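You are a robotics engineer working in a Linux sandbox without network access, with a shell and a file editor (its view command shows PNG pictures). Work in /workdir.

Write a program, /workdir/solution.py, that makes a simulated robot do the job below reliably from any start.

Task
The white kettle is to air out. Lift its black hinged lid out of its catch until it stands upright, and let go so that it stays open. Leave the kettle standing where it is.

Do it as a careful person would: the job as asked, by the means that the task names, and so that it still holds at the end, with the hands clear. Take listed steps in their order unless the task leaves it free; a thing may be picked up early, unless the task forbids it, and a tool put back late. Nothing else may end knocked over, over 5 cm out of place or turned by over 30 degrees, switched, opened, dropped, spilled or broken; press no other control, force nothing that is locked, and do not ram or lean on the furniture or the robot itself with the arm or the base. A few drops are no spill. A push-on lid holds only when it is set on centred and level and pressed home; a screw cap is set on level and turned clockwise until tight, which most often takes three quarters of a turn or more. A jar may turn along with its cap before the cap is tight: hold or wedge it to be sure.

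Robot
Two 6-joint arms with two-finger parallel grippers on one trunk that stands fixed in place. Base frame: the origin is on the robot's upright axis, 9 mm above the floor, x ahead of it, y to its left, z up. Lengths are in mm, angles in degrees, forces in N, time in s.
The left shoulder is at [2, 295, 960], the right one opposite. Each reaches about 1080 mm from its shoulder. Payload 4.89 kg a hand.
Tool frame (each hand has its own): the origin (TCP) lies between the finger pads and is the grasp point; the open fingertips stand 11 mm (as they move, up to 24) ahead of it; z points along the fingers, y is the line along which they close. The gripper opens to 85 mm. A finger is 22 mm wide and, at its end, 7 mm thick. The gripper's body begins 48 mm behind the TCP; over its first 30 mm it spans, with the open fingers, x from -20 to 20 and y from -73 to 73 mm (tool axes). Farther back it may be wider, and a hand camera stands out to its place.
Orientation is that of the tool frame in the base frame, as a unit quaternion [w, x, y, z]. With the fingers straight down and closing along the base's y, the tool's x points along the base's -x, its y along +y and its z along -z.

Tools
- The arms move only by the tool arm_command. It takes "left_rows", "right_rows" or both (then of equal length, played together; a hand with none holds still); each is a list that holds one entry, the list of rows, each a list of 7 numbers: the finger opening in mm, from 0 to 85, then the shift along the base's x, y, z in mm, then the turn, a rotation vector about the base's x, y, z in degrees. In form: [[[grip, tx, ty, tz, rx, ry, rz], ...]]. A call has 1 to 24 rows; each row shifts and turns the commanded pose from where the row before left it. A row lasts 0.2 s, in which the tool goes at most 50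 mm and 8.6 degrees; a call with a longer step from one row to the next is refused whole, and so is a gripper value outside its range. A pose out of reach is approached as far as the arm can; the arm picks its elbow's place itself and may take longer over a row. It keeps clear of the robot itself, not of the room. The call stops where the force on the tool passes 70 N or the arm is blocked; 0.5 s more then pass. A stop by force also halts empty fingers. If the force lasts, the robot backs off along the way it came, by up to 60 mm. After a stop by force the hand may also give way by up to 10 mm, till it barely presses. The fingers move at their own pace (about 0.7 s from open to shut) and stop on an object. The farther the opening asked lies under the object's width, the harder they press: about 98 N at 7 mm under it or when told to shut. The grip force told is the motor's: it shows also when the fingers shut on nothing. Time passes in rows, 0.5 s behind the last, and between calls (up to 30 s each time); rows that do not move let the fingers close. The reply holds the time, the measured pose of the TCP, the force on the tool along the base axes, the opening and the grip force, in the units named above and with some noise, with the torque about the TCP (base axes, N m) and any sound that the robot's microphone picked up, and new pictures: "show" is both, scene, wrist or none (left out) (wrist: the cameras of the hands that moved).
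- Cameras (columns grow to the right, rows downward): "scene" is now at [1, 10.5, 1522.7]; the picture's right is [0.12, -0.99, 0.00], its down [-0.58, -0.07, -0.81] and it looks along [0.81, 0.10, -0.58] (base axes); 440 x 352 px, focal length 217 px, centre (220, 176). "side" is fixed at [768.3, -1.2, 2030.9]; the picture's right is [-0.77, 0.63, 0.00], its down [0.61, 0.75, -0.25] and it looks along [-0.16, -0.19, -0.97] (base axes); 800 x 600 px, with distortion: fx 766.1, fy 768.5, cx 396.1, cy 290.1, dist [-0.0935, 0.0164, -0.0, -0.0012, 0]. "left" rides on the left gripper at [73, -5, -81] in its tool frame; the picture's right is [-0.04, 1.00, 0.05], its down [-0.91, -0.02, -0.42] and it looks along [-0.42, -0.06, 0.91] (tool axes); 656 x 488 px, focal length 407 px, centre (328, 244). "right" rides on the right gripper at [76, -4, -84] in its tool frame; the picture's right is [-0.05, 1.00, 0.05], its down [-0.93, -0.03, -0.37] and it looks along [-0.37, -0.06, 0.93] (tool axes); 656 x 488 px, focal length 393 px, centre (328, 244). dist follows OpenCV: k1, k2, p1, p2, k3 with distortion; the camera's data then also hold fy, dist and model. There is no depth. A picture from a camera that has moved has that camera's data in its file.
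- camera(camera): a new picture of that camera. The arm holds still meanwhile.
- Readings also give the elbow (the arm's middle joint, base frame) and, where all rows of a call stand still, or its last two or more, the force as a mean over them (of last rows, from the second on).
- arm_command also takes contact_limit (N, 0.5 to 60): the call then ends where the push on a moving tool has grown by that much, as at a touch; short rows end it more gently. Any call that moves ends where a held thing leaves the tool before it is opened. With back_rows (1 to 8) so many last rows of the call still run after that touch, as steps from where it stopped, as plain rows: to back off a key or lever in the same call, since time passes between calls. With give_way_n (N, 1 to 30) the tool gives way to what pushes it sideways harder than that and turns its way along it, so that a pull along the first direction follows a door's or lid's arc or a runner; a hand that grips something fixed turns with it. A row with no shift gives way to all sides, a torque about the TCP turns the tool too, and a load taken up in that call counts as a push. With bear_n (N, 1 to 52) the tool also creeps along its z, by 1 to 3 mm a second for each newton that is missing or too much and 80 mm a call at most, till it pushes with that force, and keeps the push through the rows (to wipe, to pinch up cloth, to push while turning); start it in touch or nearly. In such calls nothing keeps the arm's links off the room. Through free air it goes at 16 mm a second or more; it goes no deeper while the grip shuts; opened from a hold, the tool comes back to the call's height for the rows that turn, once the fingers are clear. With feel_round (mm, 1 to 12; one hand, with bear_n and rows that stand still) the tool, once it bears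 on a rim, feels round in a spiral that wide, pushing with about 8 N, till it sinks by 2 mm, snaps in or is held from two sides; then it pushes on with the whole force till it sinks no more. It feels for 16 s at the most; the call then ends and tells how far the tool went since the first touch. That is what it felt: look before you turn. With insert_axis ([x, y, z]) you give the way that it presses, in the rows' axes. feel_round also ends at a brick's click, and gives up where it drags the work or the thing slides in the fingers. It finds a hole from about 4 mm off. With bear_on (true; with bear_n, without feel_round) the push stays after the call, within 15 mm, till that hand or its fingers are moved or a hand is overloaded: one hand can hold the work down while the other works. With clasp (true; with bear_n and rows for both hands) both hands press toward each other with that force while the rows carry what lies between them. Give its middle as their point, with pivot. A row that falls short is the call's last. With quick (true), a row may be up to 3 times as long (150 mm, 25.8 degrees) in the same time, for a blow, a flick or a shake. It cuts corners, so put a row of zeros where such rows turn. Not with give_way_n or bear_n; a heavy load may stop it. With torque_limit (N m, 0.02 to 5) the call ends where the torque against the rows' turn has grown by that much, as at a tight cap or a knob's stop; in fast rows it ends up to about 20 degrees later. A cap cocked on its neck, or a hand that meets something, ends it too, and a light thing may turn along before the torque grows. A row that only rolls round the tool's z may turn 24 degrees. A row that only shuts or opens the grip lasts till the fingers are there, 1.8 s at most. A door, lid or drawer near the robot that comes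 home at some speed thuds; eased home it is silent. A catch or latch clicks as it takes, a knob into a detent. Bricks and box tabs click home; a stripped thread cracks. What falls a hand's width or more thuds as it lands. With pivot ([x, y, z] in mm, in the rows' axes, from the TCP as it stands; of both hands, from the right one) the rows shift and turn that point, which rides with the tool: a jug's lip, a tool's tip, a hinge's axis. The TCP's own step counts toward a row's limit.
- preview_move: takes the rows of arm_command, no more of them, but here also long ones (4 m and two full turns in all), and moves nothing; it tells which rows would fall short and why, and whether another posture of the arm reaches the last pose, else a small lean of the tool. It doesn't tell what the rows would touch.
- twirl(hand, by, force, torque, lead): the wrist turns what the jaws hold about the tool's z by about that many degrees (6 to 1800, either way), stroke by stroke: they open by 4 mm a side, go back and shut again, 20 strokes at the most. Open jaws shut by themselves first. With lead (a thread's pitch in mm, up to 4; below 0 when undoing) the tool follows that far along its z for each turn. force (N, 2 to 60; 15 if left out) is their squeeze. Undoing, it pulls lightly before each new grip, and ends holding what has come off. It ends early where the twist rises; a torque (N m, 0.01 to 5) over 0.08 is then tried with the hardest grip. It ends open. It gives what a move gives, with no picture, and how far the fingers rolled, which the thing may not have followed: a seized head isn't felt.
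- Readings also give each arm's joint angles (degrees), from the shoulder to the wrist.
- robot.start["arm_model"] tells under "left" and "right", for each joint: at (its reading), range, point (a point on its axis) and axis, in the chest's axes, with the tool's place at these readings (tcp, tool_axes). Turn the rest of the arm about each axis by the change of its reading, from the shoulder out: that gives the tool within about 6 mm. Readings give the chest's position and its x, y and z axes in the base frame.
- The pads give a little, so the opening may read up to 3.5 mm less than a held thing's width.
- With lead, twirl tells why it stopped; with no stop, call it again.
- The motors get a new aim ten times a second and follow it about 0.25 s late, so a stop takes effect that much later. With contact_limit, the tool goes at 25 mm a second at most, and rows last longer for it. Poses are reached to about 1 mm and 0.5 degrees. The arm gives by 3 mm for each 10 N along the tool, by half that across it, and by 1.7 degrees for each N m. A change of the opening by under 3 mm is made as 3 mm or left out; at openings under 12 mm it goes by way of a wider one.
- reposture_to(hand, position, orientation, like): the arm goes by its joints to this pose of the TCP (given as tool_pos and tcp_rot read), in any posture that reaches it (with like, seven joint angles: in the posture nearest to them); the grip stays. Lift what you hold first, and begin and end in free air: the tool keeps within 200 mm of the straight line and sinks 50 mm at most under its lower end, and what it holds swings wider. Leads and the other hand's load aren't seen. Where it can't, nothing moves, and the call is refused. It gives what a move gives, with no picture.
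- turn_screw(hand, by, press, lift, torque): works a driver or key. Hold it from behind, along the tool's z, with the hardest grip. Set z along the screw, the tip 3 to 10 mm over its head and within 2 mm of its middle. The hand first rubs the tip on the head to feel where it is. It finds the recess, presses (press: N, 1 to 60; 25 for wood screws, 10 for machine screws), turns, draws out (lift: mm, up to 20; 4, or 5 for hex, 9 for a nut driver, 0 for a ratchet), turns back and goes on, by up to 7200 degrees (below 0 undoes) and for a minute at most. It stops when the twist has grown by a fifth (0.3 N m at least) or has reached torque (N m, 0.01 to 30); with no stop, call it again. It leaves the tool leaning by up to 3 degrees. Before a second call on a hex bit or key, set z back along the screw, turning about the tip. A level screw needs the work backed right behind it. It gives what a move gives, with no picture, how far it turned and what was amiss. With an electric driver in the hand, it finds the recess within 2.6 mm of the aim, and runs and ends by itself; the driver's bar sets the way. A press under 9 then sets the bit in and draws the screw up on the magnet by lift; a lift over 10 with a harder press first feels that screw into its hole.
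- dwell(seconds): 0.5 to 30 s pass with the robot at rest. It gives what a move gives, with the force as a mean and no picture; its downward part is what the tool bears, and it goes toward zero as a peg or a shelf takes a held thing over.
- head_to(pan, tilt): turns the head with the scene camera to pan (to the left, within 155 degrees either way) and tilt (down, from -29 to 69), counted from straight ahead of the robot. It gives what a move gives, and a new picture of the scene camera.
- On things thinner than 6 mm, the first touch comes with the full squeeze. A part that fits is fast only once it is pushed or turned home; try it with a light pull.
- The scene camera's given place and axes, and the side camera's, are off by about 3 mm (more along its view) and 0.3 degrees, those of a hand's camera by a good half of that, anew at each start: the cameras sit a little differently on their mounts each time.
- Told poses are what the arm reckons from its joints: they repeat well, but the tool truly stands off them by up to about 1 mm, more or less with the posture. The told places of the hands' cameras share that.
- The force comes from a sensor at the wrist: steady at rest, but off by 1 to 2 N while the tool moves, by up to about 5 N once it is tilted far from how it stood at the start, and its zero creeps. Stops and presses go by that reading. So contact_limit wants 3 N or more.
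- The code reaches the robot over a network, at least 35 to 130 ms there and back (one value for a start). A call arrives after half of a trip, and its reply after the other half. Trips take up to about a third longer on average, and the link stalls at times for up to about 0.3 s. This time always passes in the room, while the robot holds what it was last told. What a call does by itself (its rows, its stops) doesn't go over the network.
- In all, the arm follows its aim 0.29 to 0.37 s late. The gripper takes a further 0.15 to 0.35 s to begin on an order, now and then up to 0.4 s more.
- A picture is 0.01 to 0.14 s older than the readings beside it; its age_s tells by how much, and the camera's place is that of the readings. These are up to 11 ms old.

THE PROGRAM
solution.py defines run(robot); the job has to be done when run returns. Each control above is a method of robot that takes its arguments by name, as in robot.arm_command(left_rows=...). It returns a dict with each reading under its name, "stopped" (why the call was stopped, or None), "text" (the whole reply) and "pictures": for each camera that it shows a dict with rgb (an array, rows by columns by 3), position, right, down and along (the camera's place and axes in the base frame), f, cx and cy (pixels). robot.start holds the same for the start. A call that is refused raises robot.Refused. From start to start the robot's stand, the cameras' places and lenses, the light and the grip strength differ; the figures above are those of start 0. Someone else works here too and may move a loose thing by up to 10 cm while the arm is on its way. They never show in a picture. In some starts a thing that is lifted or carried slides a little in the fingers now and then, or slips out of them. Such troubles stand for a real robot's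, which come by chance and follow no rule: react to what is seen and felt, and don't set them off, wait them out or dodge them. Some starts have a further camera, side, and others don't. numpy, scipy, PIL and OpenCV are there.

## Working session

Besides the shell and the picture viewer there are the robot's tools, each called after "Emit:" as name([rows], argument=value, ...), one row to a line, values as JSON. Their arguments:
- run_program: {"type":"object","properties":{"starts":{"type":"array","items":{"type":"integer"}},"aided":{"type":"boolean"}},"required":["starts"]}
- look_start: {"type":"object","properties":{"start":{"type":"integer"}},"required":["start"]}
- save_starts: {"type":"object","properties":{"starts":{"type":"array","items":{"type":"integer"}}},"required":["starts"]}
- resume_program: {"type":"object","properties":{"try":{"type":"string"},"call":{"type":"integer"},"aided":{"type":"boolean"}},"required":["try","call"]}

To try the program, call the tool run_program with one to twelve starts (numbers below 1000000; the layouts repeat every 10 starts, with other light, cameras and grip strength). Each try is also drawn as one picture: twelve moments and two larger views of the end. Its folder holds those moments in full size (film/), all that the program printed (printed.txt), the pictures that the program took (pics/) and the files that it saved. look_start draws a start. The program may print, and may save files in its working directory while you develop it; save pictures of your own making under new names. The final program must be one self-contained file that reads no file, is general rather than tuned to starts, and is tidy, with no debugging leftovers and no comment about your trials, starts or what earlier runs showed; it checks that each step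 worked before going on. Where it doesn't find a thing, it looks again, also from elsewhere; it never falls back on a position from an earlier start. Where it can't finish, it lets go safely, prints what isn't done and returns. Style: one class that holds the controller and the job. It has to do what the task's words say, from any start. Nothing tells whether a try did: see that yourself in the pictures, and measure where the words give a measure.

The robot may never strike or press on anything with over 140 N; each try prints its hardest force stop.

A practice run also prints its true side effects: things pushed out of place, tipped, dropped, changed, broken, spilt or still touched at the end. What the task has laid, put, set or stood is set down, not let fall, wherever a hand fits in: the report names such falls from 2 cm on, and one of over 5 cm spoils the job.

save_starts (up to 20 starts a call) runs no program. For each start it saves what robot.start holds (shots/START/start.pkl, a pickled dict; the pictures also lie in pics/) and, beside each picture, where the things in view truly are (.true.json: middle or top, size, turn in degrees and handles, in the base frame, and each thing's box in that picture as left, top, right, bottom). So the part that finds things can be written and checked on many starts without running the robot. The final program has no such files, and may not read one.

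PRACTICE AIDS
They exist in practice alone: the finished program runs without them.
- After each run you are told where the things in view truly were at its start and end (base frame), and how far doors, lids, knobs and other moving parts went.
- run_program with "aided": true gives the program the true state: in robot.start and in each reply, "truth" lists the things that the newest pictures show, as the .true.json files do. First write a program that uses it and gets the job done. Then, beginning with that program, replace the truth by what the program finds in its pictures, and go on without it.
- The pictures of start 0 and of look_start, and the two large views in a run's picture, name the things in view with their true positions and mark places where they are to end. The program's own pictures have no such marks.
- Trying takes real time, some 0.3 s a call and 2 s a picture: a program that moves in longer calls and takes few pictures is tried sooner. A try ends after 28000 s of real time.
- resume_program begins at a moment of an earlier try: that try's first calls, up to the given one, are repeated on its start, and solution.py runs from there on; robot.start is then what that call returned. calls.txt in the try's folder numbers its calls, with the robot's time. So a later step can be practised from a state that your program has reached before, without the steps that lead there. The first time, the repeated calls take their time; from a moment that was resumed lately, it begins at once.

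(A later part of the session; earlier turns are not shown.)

View /workdir/dev/scenes.png

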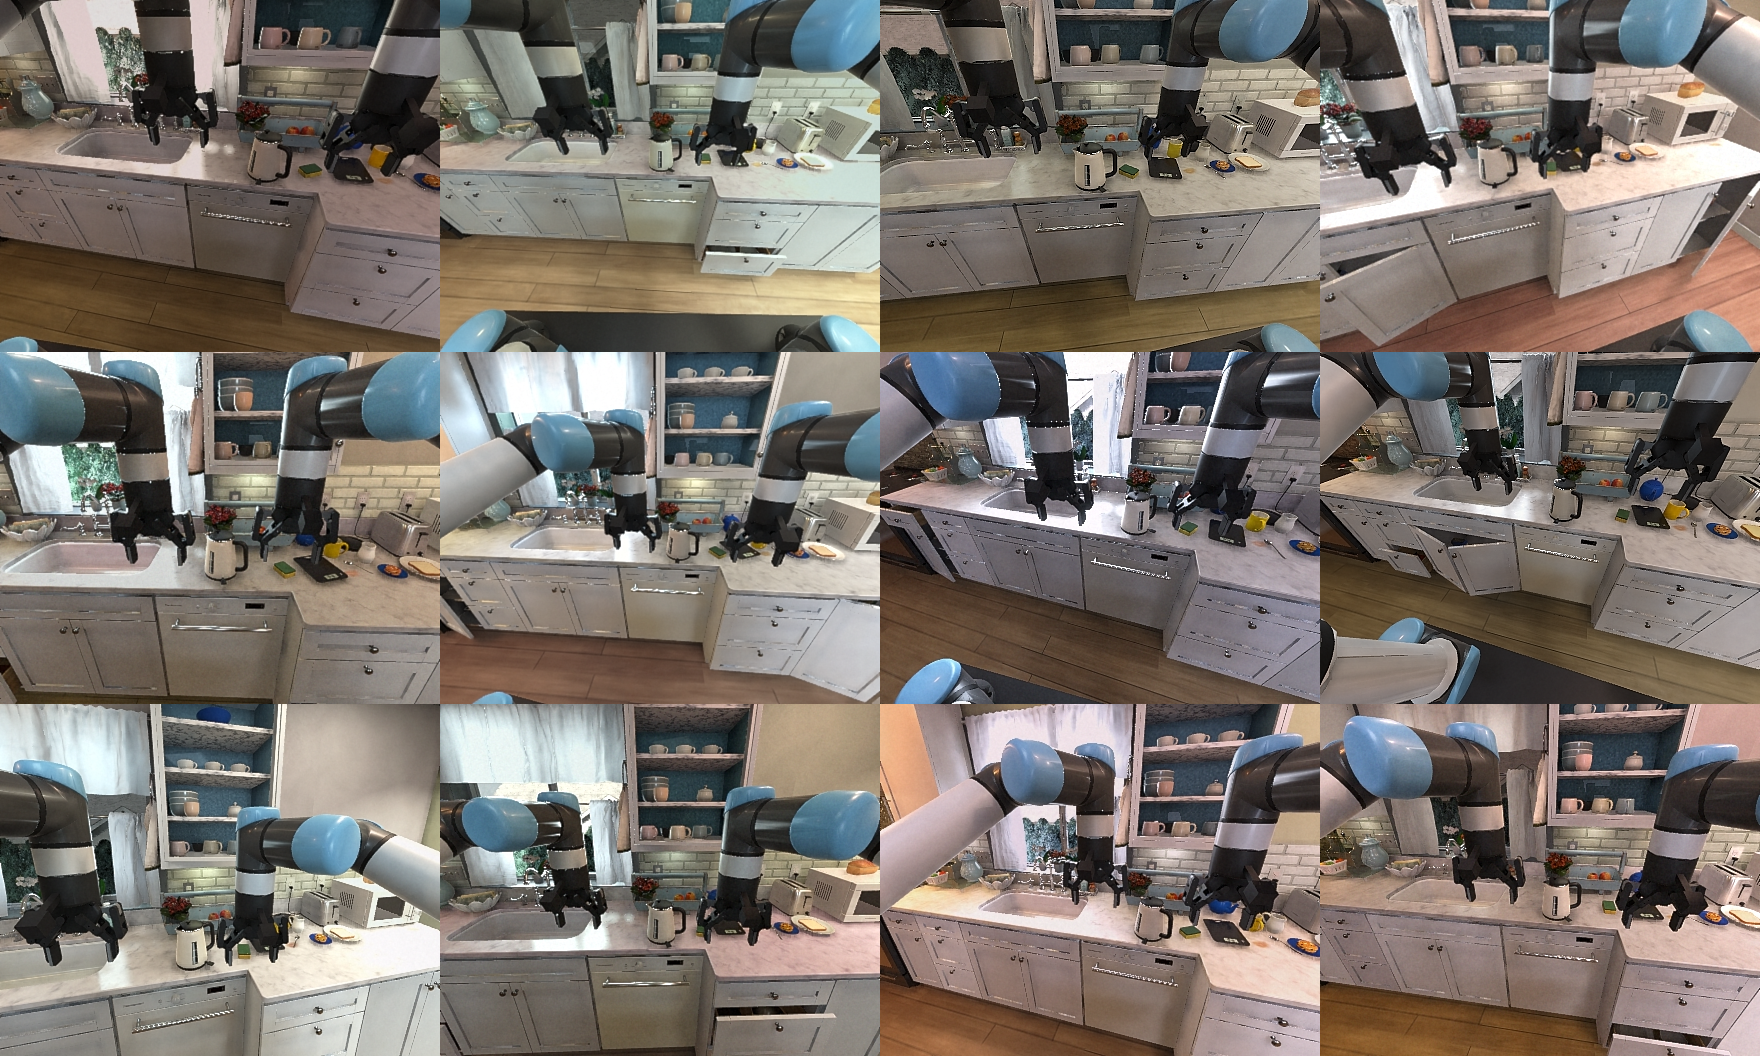

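View /workdir/dev/sides.png

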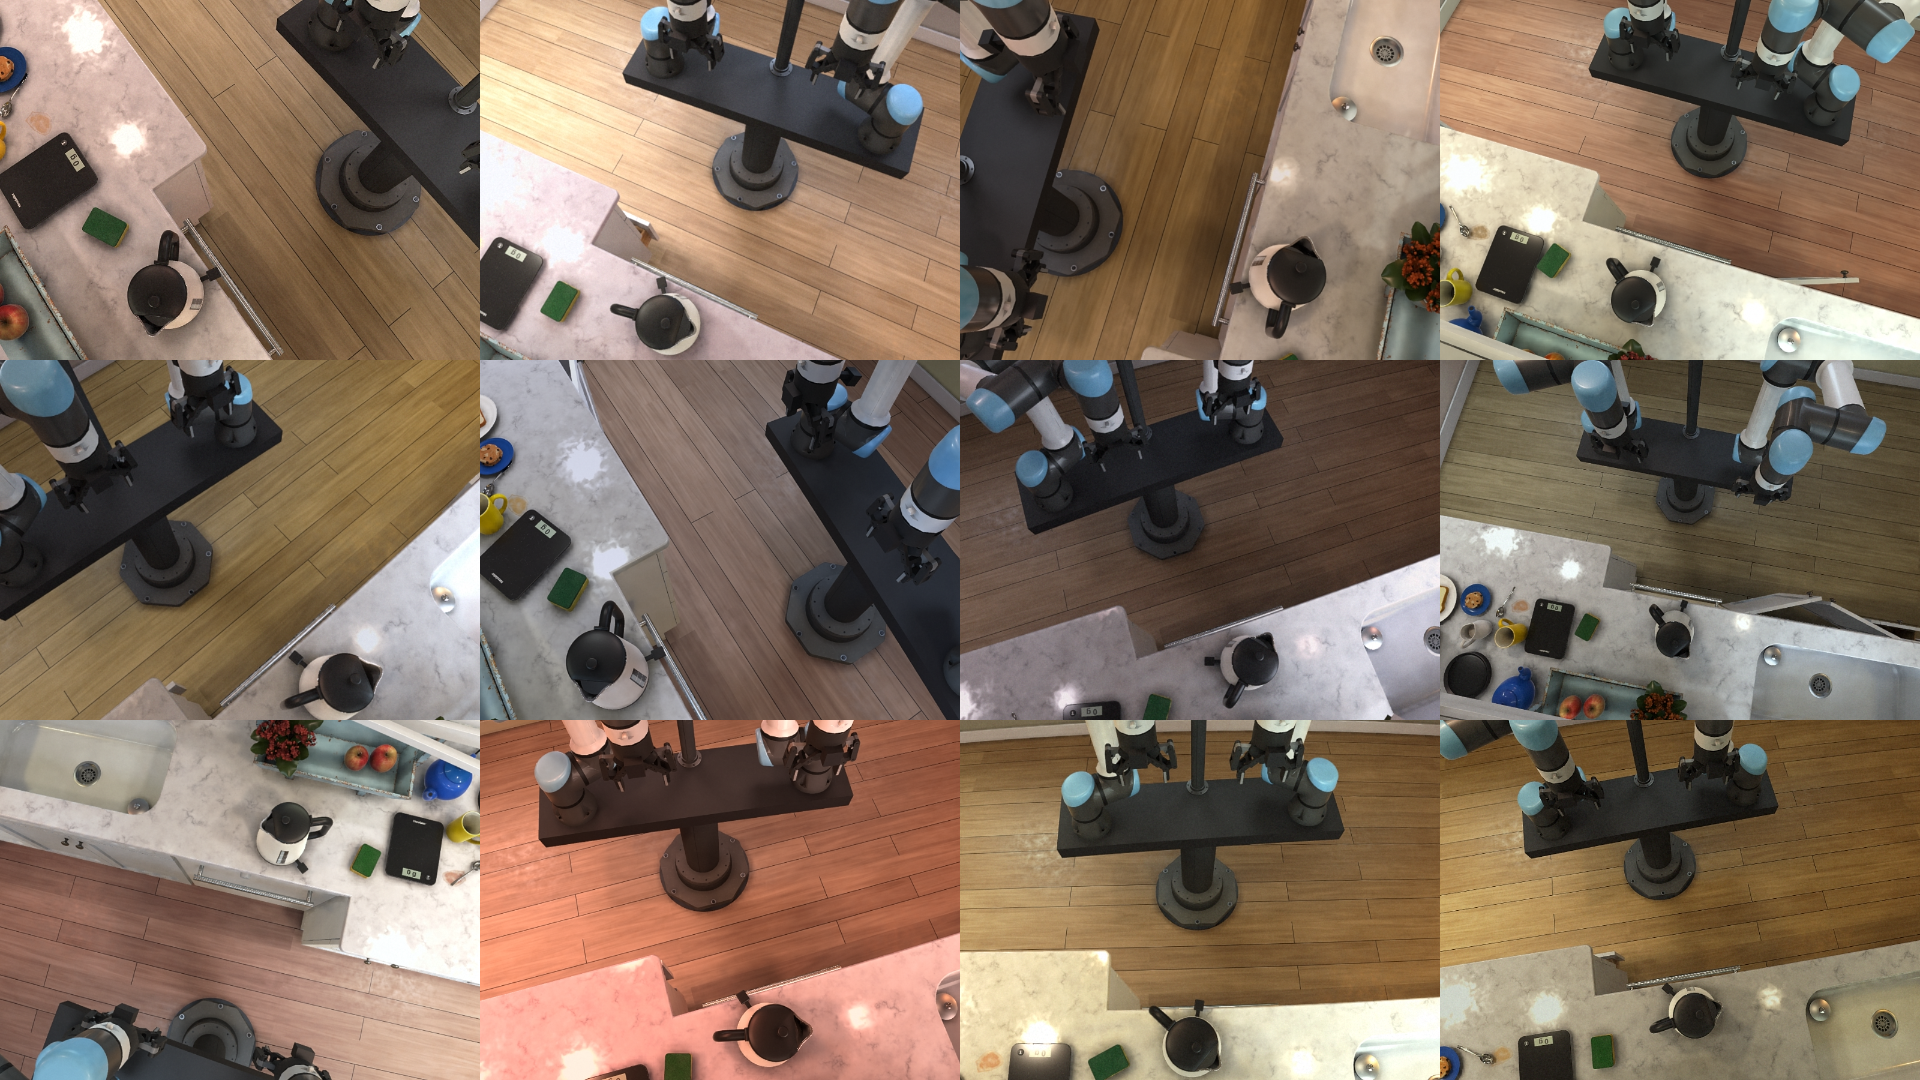

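```bash
cd /workdir && cat > dev/kin.py <<'EOF'
import numpy as np
from scipy.spatial.transform import Rotation as Rot
def unit(v):
    v=np.asarray(v,float); return v/np.linalg.norm(v)
def rotm(axis,deg):
    x,y,z=axis; a=np.radians(deg); K=np.array([[0,-z,y],[z,0,-x],[-y,x,0]])
    return np.eye(3)+np.sin(a)*K+(1-np.cos(a))*K@K
class Arm:
    def __init__(s,start,hand):
        m=start['arm_model'][hand]
        C=np.array(start['chest axes']).T; o=np.array(start['chest position'])
        s.idx=[i for i,a in enumerate(m['axis']) if np.linalg.norm(a)>.5]
        s.at=np.array(m['at'])[s.idx]; s.rng=np.array(m['range'])[s.idx]
        s.pt=[o+C@np.array(m['point'][i]) for i in s.idx]
        s.ax=[unit(C@np.array(m['axis'][i])) for i in s.idx]
        s.tcp=o+C@np.array(m['tcp']); s.R=Rot.from_matrix(C@np.array(m['tool_axes']).T).as_matrix()
    def fk(s,q):
        R=np.eye(3);t=np.zeros(3);P=[];A=[]
        for p,a,d in zip(s.pt,s.ax,q-s.at):
            P.append(R@p+t);A.append(R@a)
            r=rotm(a,d); t=R@(p-r@p)+t; R=R@r
        return R@s.tcp+t,R@s.R,np.array(P),np.array(A)
    def ik(s,p,R,q):
        q=np.array(q,float)
        for i in range(60):
            pp,RR,P,A=s.fk(q)
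            e=np.r_[(p-pp)/300,Rot.from_matrix(R@RR.T).as_rotvec()]
            if np.linalg.norm(e)<1e-3: return q
            J=np.vstack([np.cross(A,pp-P).T/300,A.T])
            d=np.degrees(J.T@np.linalg.solve(J@J.T+1e-3*np.eye(6),e))
            q+=d*min(1,20/np.abs(d).max())
        return None
def frame(az,pitch,roll=0):
    a,p=np.radians([az,pitch])
    z=np.array([np.cos(a)*np.cos(p),np.sin(a)*np.cos(p),-np.sin(p)])
    x=np.array([np.cos(a)*np.sin(p),np.sin(a)*np.sin(p),np.cos(p)])
    return rotm(z,roll)@np.column_stack([x,np.cross(z,x),z])
EOF
cat > dev/t1.py <<'EOF'
import pickle,json,sys
sys.path.insert(0,'dev')
from kin import *
np.set_printoptions(precision=0,suppress=True,linewidth=200)
for s in range(10):
    d=pickle.load(open(f'shots/{s}/start.pkl','rb'))
    T=json.load(open(f'shots/{s}/pics/000_scene.true.json'))['things'][0]
    k=np.array(T['handles'][0]);ax=unit(T['axis']);pv=np.array(T['pivot'])
    az=np.degrees(np.arctan2(ax[1],ax[0]))
    print('start',s,k,round(az))
    for h in ['left','right']:
        A=Arm(d,h)
        for pitch in [25,45]:
            R=frame(az,pitch)
            q=np.array([25,30,60,120,90,170 if h=='left' else -170.])
            out=[]
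            for th in [0,20,40,60,82]:
                r=rotm(ax,th)
                q2=A.ik(pv+r@(k-pv),r@R,q)
                if q2 is not None:q=q2
                if th in(0,40,82): out.append(q2)
            print('  ',h,pitch,*out)
EOF
python3 dev/t1.py
```

```text
start 0 [ 905.  -92. 1129.] -45
   left 25 [ 18.  52.  50. 164.  66. 168.] [ 24.  50.  52. 173.  87. 136.] [ 31.  55.  51. 193. 101.  98.]
   left 45 [ 19.  55.  32. 128.  72. 161.] [ 29.  52.  38. 146. 104. 139.] [ 37.  63.  34. 180. 127. 100.]
   right 25 [  26.   57.   35.  128.  149. -130.] [  23.   46.   59.  166.  137. -115.] [ 20.  42.  75. 203. 130. -94.]
   right 45 [  23.   59.   19.   99.  131. -121.] [  18.   37.   64.  155.  115. -113.] [ 13.  35.  86. 205. 103. -94.]
start 1 [ 911.   21. 1131.] 7
   left 25 [ 24.  49.  54. 165. 118. 194.] [ 30.  63.  25. 148. 140. 161.] None
   left 45 [ 22.  49.  41. 131. 110. 202.] None None
   right 25 [  23.   49.   55.  168.  104. -173.] [  15.   44.   62.  177.   82. -140.] [  8.  47.  65. 198.  66. -99.]
   right 45 [  22.   50.   40.  134.  100. -170.] [  11.   43.   53.  150.   66. -147.] [   2.   51.   56.  188.   41. -102.]
start 2 [ 841.  -96. 1133.] -5
   left 25 [ 31.  47.  58. 168. 113. 192.] [ 38.  59.  34. 155. 136. 158.] None
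   left 45 [ 30.  47.  45. 134. 107. 198.] None None
   right 25 [  20.   35.   80.  177.  112. -169.] [  11.   29.   87.  187.   90. -137.] [  2.  32.  93. 211.  73. -98.]
   right 45 [  18.   33.   69.  145.  106. -163.] [   6.   26.   82.  163.   72. -142.] [  -5.   33.   89.  204.   46. -101.]
start 3 [ 951.  -31. 1130.] -36
   left 25 [ 14.  53.  47. 164.  70. 170.] [ 21.  53.  47. 170.  92. 138.] [ 28.  59.  43. 188. 107.  98.]
   left 45 [ 16.  57.  27. 127.  76. 165.] [ 25.  57.  29. 141. 108. 142.] [ 33.  72.  15. 170. 132. 101.]
   right 25 None [  24.   54.   43.  162.  131. -120.] [ 20.  49.  63. 197. 122. -95.]
   right 45 None [  19.   46.   49.  150.  109. -117.] [ 13.  42.  73. 200.  95. -95.]
start 4 [ 916.   99. 1140.] -19
   left 25 [ 10.  40.  71. 175.  82. 176.] [ 18.  42.  64. 177. 105. 143.] [ 25.  52.  55. 193. 122.  99.]
   left 45 [ 11.  40.  57. 142.  84. 174.] [ 22.  44.  50. 146. 119. 151.] [ 30.  63.  33. 175. 146. 104.]
   right 25 None [  29.   56.   38.  163.  119. -126.] [ 24.  50.  58. 195. 108. -96.]
   right 45 None [  24.   50.   41.  148.   98. -125.] [ 17.  46.  64. 195.  81. -97.]
start 5 [ 906.   57. 1139.] -29
   left 25 [ 10.  41.  69. 173.  73. 172.] [ 18.  41.  67. 179.  95. 139.] [ 26.  48.  63. 197. 111.  99.]
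   left 45 [ 12.  41.  56. 140.  77. 167.] [ 22.  42.  54. 151. 111. 145.] [ 31.  56.  46. 184. 136. 102.]
   right 25 None [  30.   54.   43.  162.  130. -121.] [ 26.  48.  63. 197. 120. -95.]
   right 45 None [  25.   46.   48.  149.  108. -118.] [ 19.  42.  73. 199.  94. -95.]
start 6 [ 913.   24. 1145.] 36
   left 25 [ 29.  63.  22. 128. 145. 222.] None None
   left 45 None None None
   right 25 [  15.   46.   58.  167.   71. -189.] [   8.   50.   48.  162.   48. -155.] [   2.   66.   26.  176.   31. -103.]
   right 45 [  16.   48.   41.  133.   76. -195.] [   7.   56.   25.  117.   42. -176.] None
start 7 [ 882.  126. 1138.] -39
   left 25 [  2.  35.  78. 173.  57. 162.] [  9.  32.  81. 184.  78. 133.] [ 17.  36.  83. 207.  93.  97.]
   left 45 [  4.  34.  66. 139.  66. 154.] [ 15.  31.  73. 161.  97. 135.] [ 24.  40.  75. 199. 120.  99.]
   right 25 None [  37.   67.   15.  139.  144. -109.] [ 35.  56.  47. 188. 139. -93.]
   right 45 None [  33.   54.   33.  137.  122. -107.] [ 30.  46.  65. 195. 114. -93.]
start 8 [ 904.   32. 1135.] 26
   left 25 [ 27.  55.  42. 149. 137. 210.] None None
   left 45 [ 25.  55.  28. 116. 123. 221.] None None
   right 25 [  18.   46.   60.  171.   83. -183.] [  11.   47.   57.  171.   60. -149.] [   4.   56.   48.  189.   43. -101.]
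   right 45 [  19.   47.   45.  137.   85. -185.] [   9.   49.   42.  135.   50. -163.] [   1.   65.   28.  167.   21. -111.]
start 9 [ 906.   98. 1131.] -6
   left 25 [ 14.  40.  71. 176.  98. 184.] [ 22.  46.  58. 172. 121. 149.] [ 29.  62.  38. 184. 138. 101.]
   left 45 [ 14.  39.  59. 143.  96. 186.] [ 24.  50.  41. 134. 131. 164.] None
   right 25 [  31.   62.   30.  152.  123. -162.] [  25.   51.   50.  171.  104. -132.] [ 19.  49.  63. 198.  90. -97.]
   right 45 None [  21.   47.   47.  151.   85. -134.] [ 12.  48.  62. 194.  63. -99.]
```

```bash
cd /workdir && cat dev/kin.py > solution.py && cat >> solution.py <<'EOF'
import pickle
def quat(R):
    x,y,z,w=Rot.from_matrix(R).as_quat(); return [w,x,y,z]
def run(robot):
    st=robot.start
    print(st['truth'])
    T=st['truth']
    T=T['things'][0] if isinstance(T,dict) else T[0]
    k=np.array(T['handles'][0]);ax=unit(T['axis']);pv=np.array(T['pivot'])
    out=[]
    for h,views in [('right',[(-5,35,420),(0,60,260),(0,75,190),(0,35,170),(0,10,190),(35,10,190),(60,25,200)]),('left',[(-30,35,420),(-45,60,250),(-60,15,190)])]:
        A=Arm(st,h)
        pic=st['pictures'][h]
        w,x,y,z=st[h+'_tcp_rot'];R0=Rot.from_quat([x,y,z,w]).as_matrix()
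        cp=R0.T@(pic['position']-st[h+'_tool_pos']); ca=R0.T@pic['along']
        q=np.array([25,30,60,120,90,170 if h=='left' else -170.])
        for az,el,dist in views:
            R=frame(az,el-20,20)
            d=frame(az,el)[:,2]
            p=k-d*dist-R@cp
            q2=A.ik(p,R,q)
            print(h,az,el,dist,p.round(),q2)
            if q2 is None: continue
            q=q2
            try:
                r=robot.reposture_to(hand=h,position=p.tolist(),orientation=quat(R),like=np.insert(q,2,0).tolist())
            except robot.Refused as e:
                print('refused',e);continue
            print(r['text'] if not out else (r['clock'],r['stopped'],r[h+'_joint angles'],r[h+'_force']))
            r=robot.camera(camera=h)
            out.append(r)
        r=robot.reposture_to(hand=h,position=[500,-400 if h=='right' else 400,1300],orientation=quat(R),like=np.insert(q,2,0).tolist())
    print(out[-1].keys())
EOF
```

```text
(no output)
```

Emit:
run_program(starts=[2], aided=true)

```text
start 2: the program ran to its end; ended at 39 s after 21 calls; force stops 0; side effects: none; picture: runs/002_start2/film.png
truly, at the start (base frame, mm): kettle lid middle [840.0, -112.0, 1109.0], turned to -0.0 degrees (shut 0.0, open 82.0)
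truly, at the end (base frame, mm): kettle lid middle [845.0, -112.0, 1109.0], turned to -0.0 degrees (shut 0.0, open 82.0)
truly, parts that move: kettle lid turns from 0 (shut) to 82 (open) degrees: -0 at the start, -0 to -0 on the way, -0 at the end; kettle switch turns from 0 (shut) to 14 (open) degrees: -0 at the start, -0 to -0 on the way, 0 at the end; dishwasher program dial turns from 0 (shut) to 240 (open) degrees: 0 at the start, 0 to 0 on the way, 0 at the end; dishwasher power button slides from 0 (shut) to 2 (open) mm: -0 at the start, -0 to -0 on the way, -0 at the end; dishwasher start button slides from 0 (shut) to 2 (open) mm: -0 at the start, -0 to -0 on the way, -0 at the end

right 0 60 260 [ 729.  -70. 1254.] [  22.9664506    16.95573201   77.62642422  142.24479513  107.37468499
 -144.77782236]
clock: 4.0
left_tool_pos: [376.7, 92.3, 1349.8]
left_tcp_rot: [0.0, 0.001, 1.0, 0.0]
left_force: [-0.1, 0.4, -0.1]
left_wrist_torque: [-0.06, -0.01, 0.0]
left_grip_width: 85.3
left_gripper_force: 0.0
left_joint angles: [28.9, 0.3, 0.0, 57.8, 58.2, 90.0, 28.8]
left_elbow: [59.0, 412.9, 1385.2]
right_tool_pos: [729.0, -70.0, 1253.5]
right_tcp_rot: [-0.074, 0.893, -0.158, 0.415]
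right_force: [0.0, -0.9, 0.9]
right_wrist_torque: [0.1, 0.12, 0.08]
right_grip_width: 85.3
right_gripper_force: 0.2
right_joint angles: [22.9, 16.9, 0.0, 77.7, 142.2, 107.2, -144.7]
right_elbow: [171.1, -366.1, 1367.0]
chest position: [-0.0, -0.1, 960.1]
chest axes: [[1.0, 0.0, 0.0], [0.0, 1.0, 0.0], [0.0, 0.0, 1.0]]
head pan, tilt: [-9.7, 34.4]
right 0 75 190 [ 782.  -70. 1211.] [  19.64514936   26.86712389   60.95815396  121.23383455  101.10566046
 -143.71957036]
(5.4, None, [19.7, 26.9, 0.0, 61.1, 121.4, 101.4, -143.6], [-0.2, -0.2, 0.8])
right 0 35 170 [ 762.  -70. 1143.] [  23.56028816   30.35833713   93.21374628  197.28327432  112.68928532
 -153.56732244]
(10.6, None, [23.5, 29.0, 0.0, 65.4, -11.9, -112.6, 26.5], [0.3, -1.4, 0.3])
right 0 10 190 [ 746.  -70. 1113.] [  24.44467242   45.43608824   91.40967711  237.81648982  114.03405955
 -164.52618447]
(12.6, None, [24.4, 25.3, 0.0, 91.2, 37.3, -113.9, 15.8], [0.8, -2.4, 0.1])
right 35 10 190 [ 748. -129. 1113.] [   2.34722993   40.81328276  101.21444791  243.86218154   57.87793355
 -153.63766709]
(14.7, None, [2.3, 18.8, 0.0, 100.9, 41.6, -57.9, 26.4], [1.9, -2.0, 0.4])
right 60 25 200 [ 765. -175. 1142.] [  -9.66846414   34.31399433   94.31470608  204.47962421   20.88600998
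 -173.25278699]
(16.6, None, [-9.7, 29.3, 0.0, 71.2, -3.5, -21.1, 7.1], [1.7, -0.5, 0.4])
left -30 35 420 [ 609.   68. 1279.] [ 15.41731777   0.41300402 110.50740512 185.43320252  75.95211641
 156.14999744]
(26.1, None, [15.4, 4.6, 0.0, 77.5, -23.2, -75.8, -23.9], [-0.7, -1.1, -2.4])
left -45 60 250 [ 782.    0. 1238.] [ 14.23765148  25.33693965  67.94839736 138.96198527  66.95386057
 139.07755564]
(30.3, None, [14.3, 25.4, 0.0, 67.8, 139.0, 67.2, 139.2], [0.3, -0.1, -1.6])
left -60 15 190 [ 8.170e+02 -1.000e+00  1.114e+03] [  6.92346623  54.0691756   69.36427239 221.70198804  37.24076025
 166.60583283]
(34.2, None, [6.9, 38.5, 0.0, 66.5, 23.4, -37.2, -13.4], [0.0, -1.2, -2.1])
dict_keys(['stopped', 'text', 'taken', 'truth', 'pictures'])
```

View /workdir/runs/002_start2/film.png

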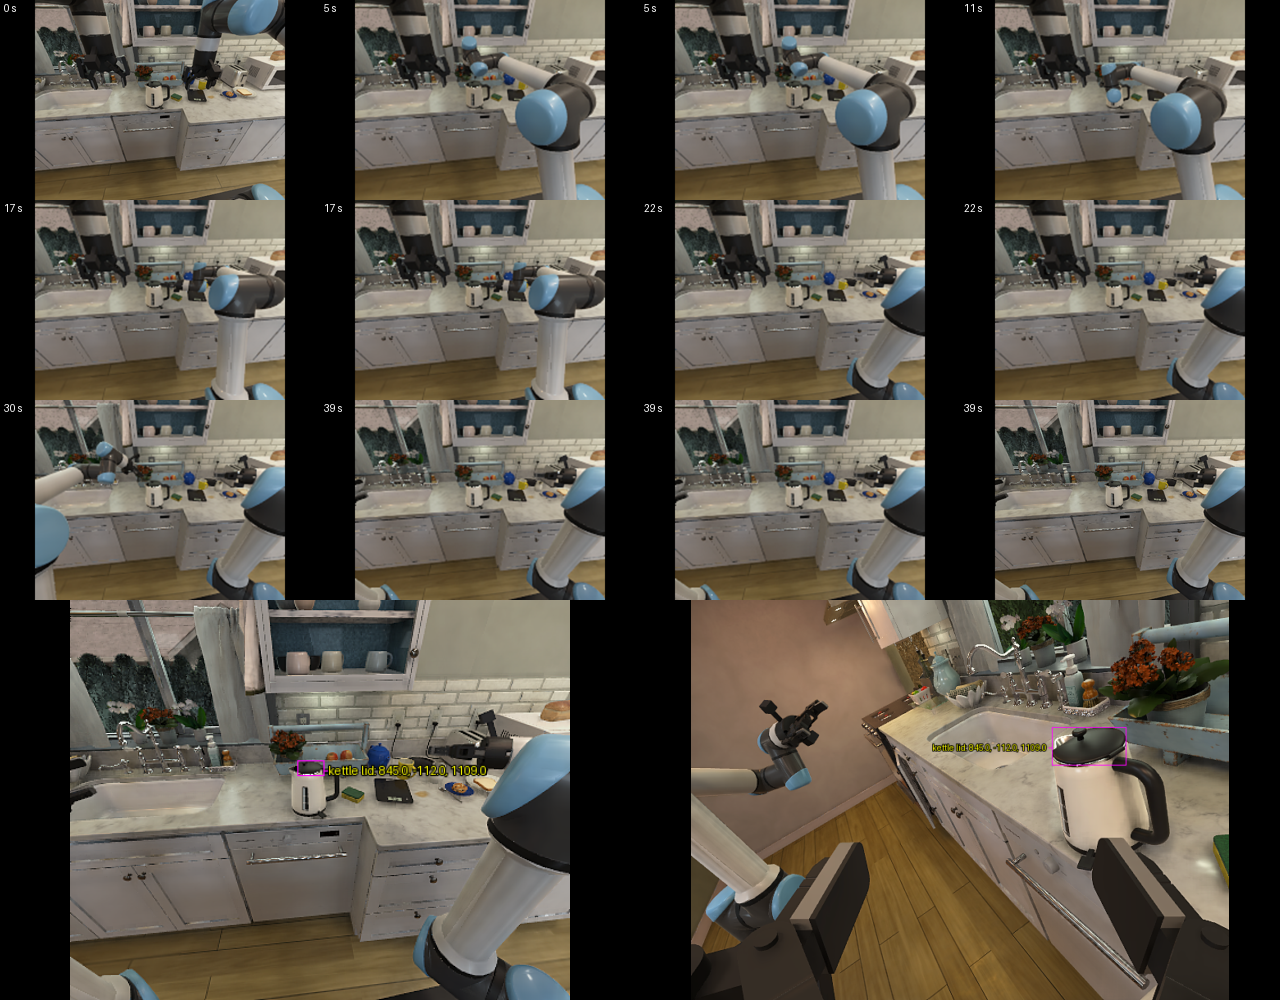

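```bash
cd /workdir && ls -R runs/002_start2; cat runs/002_start2/calls.txt; head -5 runs/002_start2/printed.txt; cat > dev/mont.py <<'EOF'
import sys,cv2,numpy as np
out=sys.argv[1];n=int(sys.argv[2]);sc=float(sys.argv[3]);fs=sys.argv[4:]
ims=[]
for f in fs:
    im=cv2.imread(f)
    if not ims: sz=(int(im.shape[1]*sc),int(im.shape[0]*sc))
    im=cv2.resize(im,sz,interpolation=cv2.INTER_AREA)
    cv2.putText(im,f.replace('runs/','').replace('pics/','')[:-4],(4,14),0,0.45,(0,255,255),1)
    ims.append(im)
while len(ims)%n: ims.append(ims[0]*0)
cv2.imwrite(out,np.vstack([np.hstack(ims[i:i+n]) for i in range(0,len(ims),n)]))
EOF
python3 dev/mont.py dev/m.png 3 1 runs/002_start2/pics/*.png
```

```text
runs/002_start2:
calls.txt
film
film.png
pics
printed.txt
solution.py

runs/002_start2/film:
00_0s.png
01_5s.png
02_5s.png
03_11s.png
04_17s.png
05_17s.png
06_22s.png
07_22s.png
08_30s.png
09_39s.png
10_39s.png
11_39s.png

runs/002_start2/pics:
000_left.json
000_left.png
000_right.json
000_right.png
000_scene.json
000_scene.png
000_side.json
000_side.png
003_right.json
003_right.png
006_right.json
006_right.png
009_right.json
009_right.png
011_right.json
011_right.png
013_right.json
013_right.png
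016_right.json
016_right.png
020_left.json
020_left.png
023_left.json
023_left.png
025_left.json
025_left.png
1 4.0 s reposture_to
2 4.0 s camera
3 5.4 s reposture_to
4 5.5 s camera
5 10.6 s reposture_to
6 10.7 s camera
7 12.6 s reposture_to
8 12.7 s camera
9 14.7 s reposture_to
10 14.8 s camera
11 16.6 s reposture_to
12 16.7 s camera
13 21.9 s reposture_to
14 26.1 s reposture_to
15 26.1 s camera
16 30.3 s reposture_to
17 30.3 s camera
18 34.2 s reposture_to
19 34.3 s camera
20 38.6 s reposture_to
[{'name': 'kettle lid', 'centre': [840.0, -112.0, 1109.0], 'handles': [[841.0, -96.0, 1133.0]], 'moves': 'turns', 'axis': [1.0, -0.09, 0.0], 'pivot': [834.0, -170.0, 1109.0], 'now': -0.0, 'shut_open': [0.0, 82.0]}]
right -5 35 420 [ 561.  -45. 1287.] [  39.58605762    7.03179125  101.72534183  178.14853572  132.67075041
 -145.69854979]
refused it found no way there; nothing moved
right 0 60 260 [ 729.  -70. 1254.] [  22.9664506    16.95573201   77.62642422  142.24479513  107.37468499
```

```bash
cd /workdir && python3 dev/mont.py dev/m.png 3 1 $(ls runs/002_start2/pics/*.png | grep -v 000_)
```

```text
(no output)
```

View /workdir/dev/m.png

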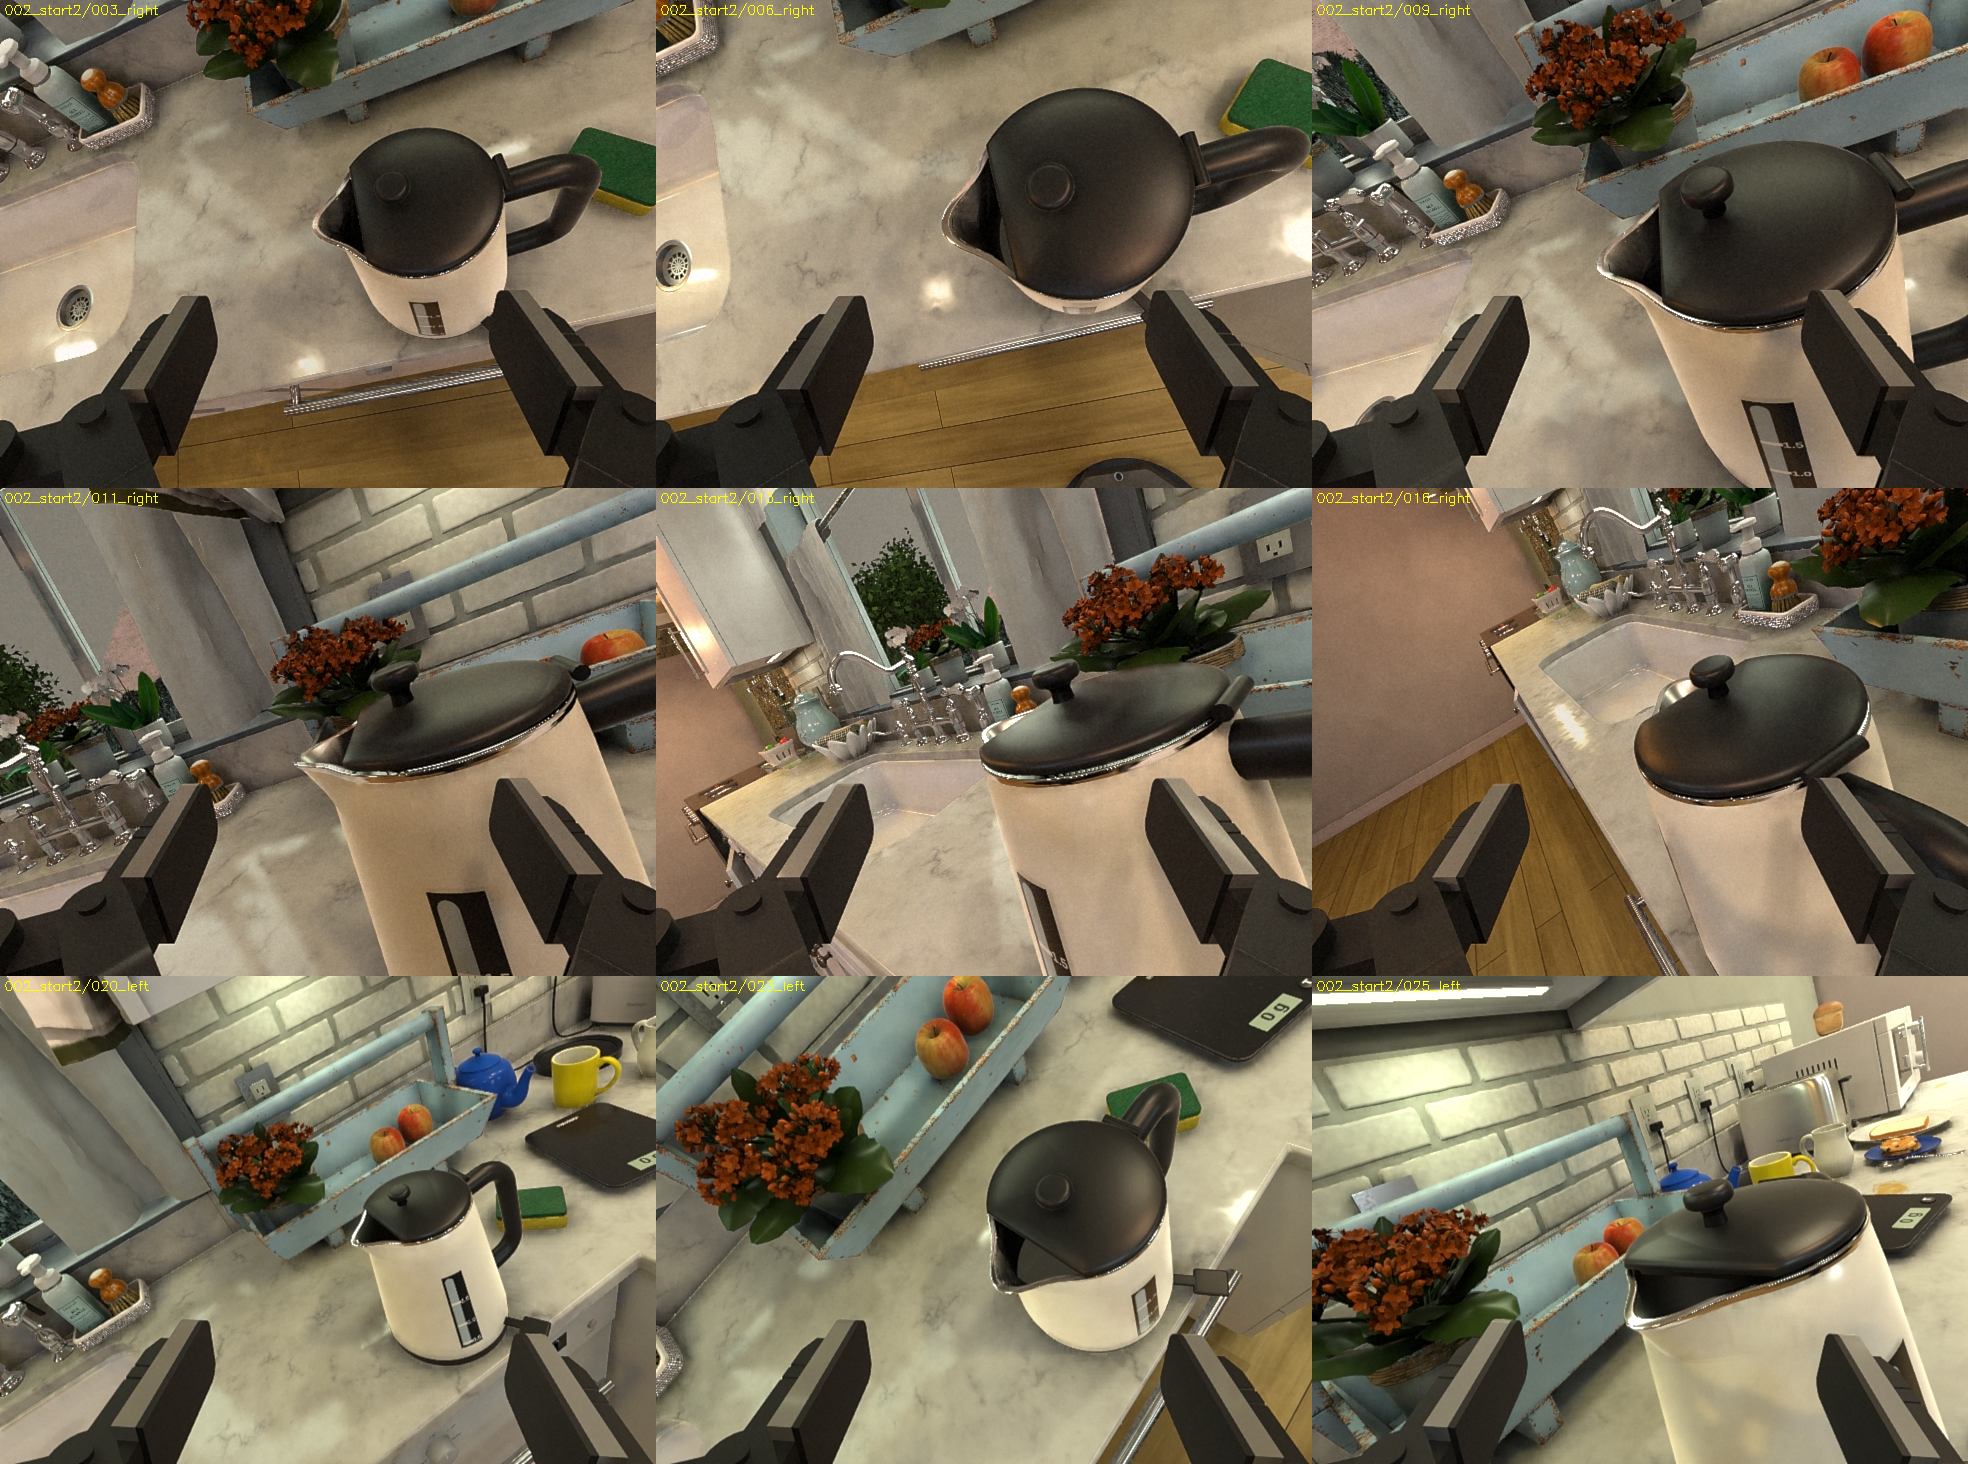

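```bash
cd /workdir && cat > dev/vis.py <<'EOF'
import json,cv2,numpy as np
def load(f):
    p=json.load(open(f.replace('.png','.json')))
    for k in('position','right','down','along'):p[k]=np.array(p[k])
    p['rgb']=cv2.imread(f)[...,::-1].copy();return p
def proj(p,X):
    d=np.asarray(X,float)-p['position'];z=d@p['along']
    return np.stack([p['cx']+p['f']*(d@p['right'])/z,p['cy']+p['f']*(d@p['down'])/z],-1)
def plane(p,o,u,v,ur,vr,s):
    U,V=np.meshgrid(np.arange(ur[0],ur[1],1/s),np.arange(vr[0],vr[1],1/s))
    px=proj(p,o+U[...,None]*u+V[...,None]*v).astype(np.float32)
    return cv2.remap(p['rgb'],px[...,0],px[...,1],cv2.INTER_CUBIC)
EOF
cat > dev/t2.py <<'EOF'
import sys;sys.path.insert(0,'dev')
from vis import *
c=np.array([840,-112,1109.]);a=np.array([.996,-.09,0]);u=np.array([.09,.996,0]);z=np.array([0,0,1.])
ims=[]
def grid(im,ur,vr,s):
    im=(255*(im/255.)**.6).astype(np.uint8)
    for x in range(ur[0],ur[1],10):
        for y in range(vr[0],vr[1],10):
            cv2.circle(im,(int((x-ur[0])*s),int((y-vr[0])*s)),2 if x==0 or y==0 else 1,(0,255,0),-1)
    return im
D='runs/002_start2/pics/'
r1=[grid(plane(load(D+f),c+o,-u,-a,(-90,90),(-70,70),3.5),(-90,90),(-70,70),3.5) for f,o in[('003_right.png',0),('006_right.png',0),('023_left.png',np.array([5,0,0]))]]
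r2=[grid(plane(load(D+f),c+o+24*z,-u,-a,(-90,90),(-30,30),3.5),(-90,90),(-30,30),3.5) for f,o in[('003_right.png',0),('006_right.png',0),('023_left.png',np.array([5,0,0]))]]
r3=[grid(plane(load(D+f),c+o,-u,-z,(-90,90),(-40,20),10.5),(-90,90),(-40,20),10.5) for f,o in[('011_right.png',np.array([5,0,0]))]]
cv2.imwrite('dev/m.png',np.vstack([np.hstack(r1),np.hstack(r2),np.hstack(r3)])[...,::-1])
EOF
python3 dev/t2.py
```

```text
(no output)
```

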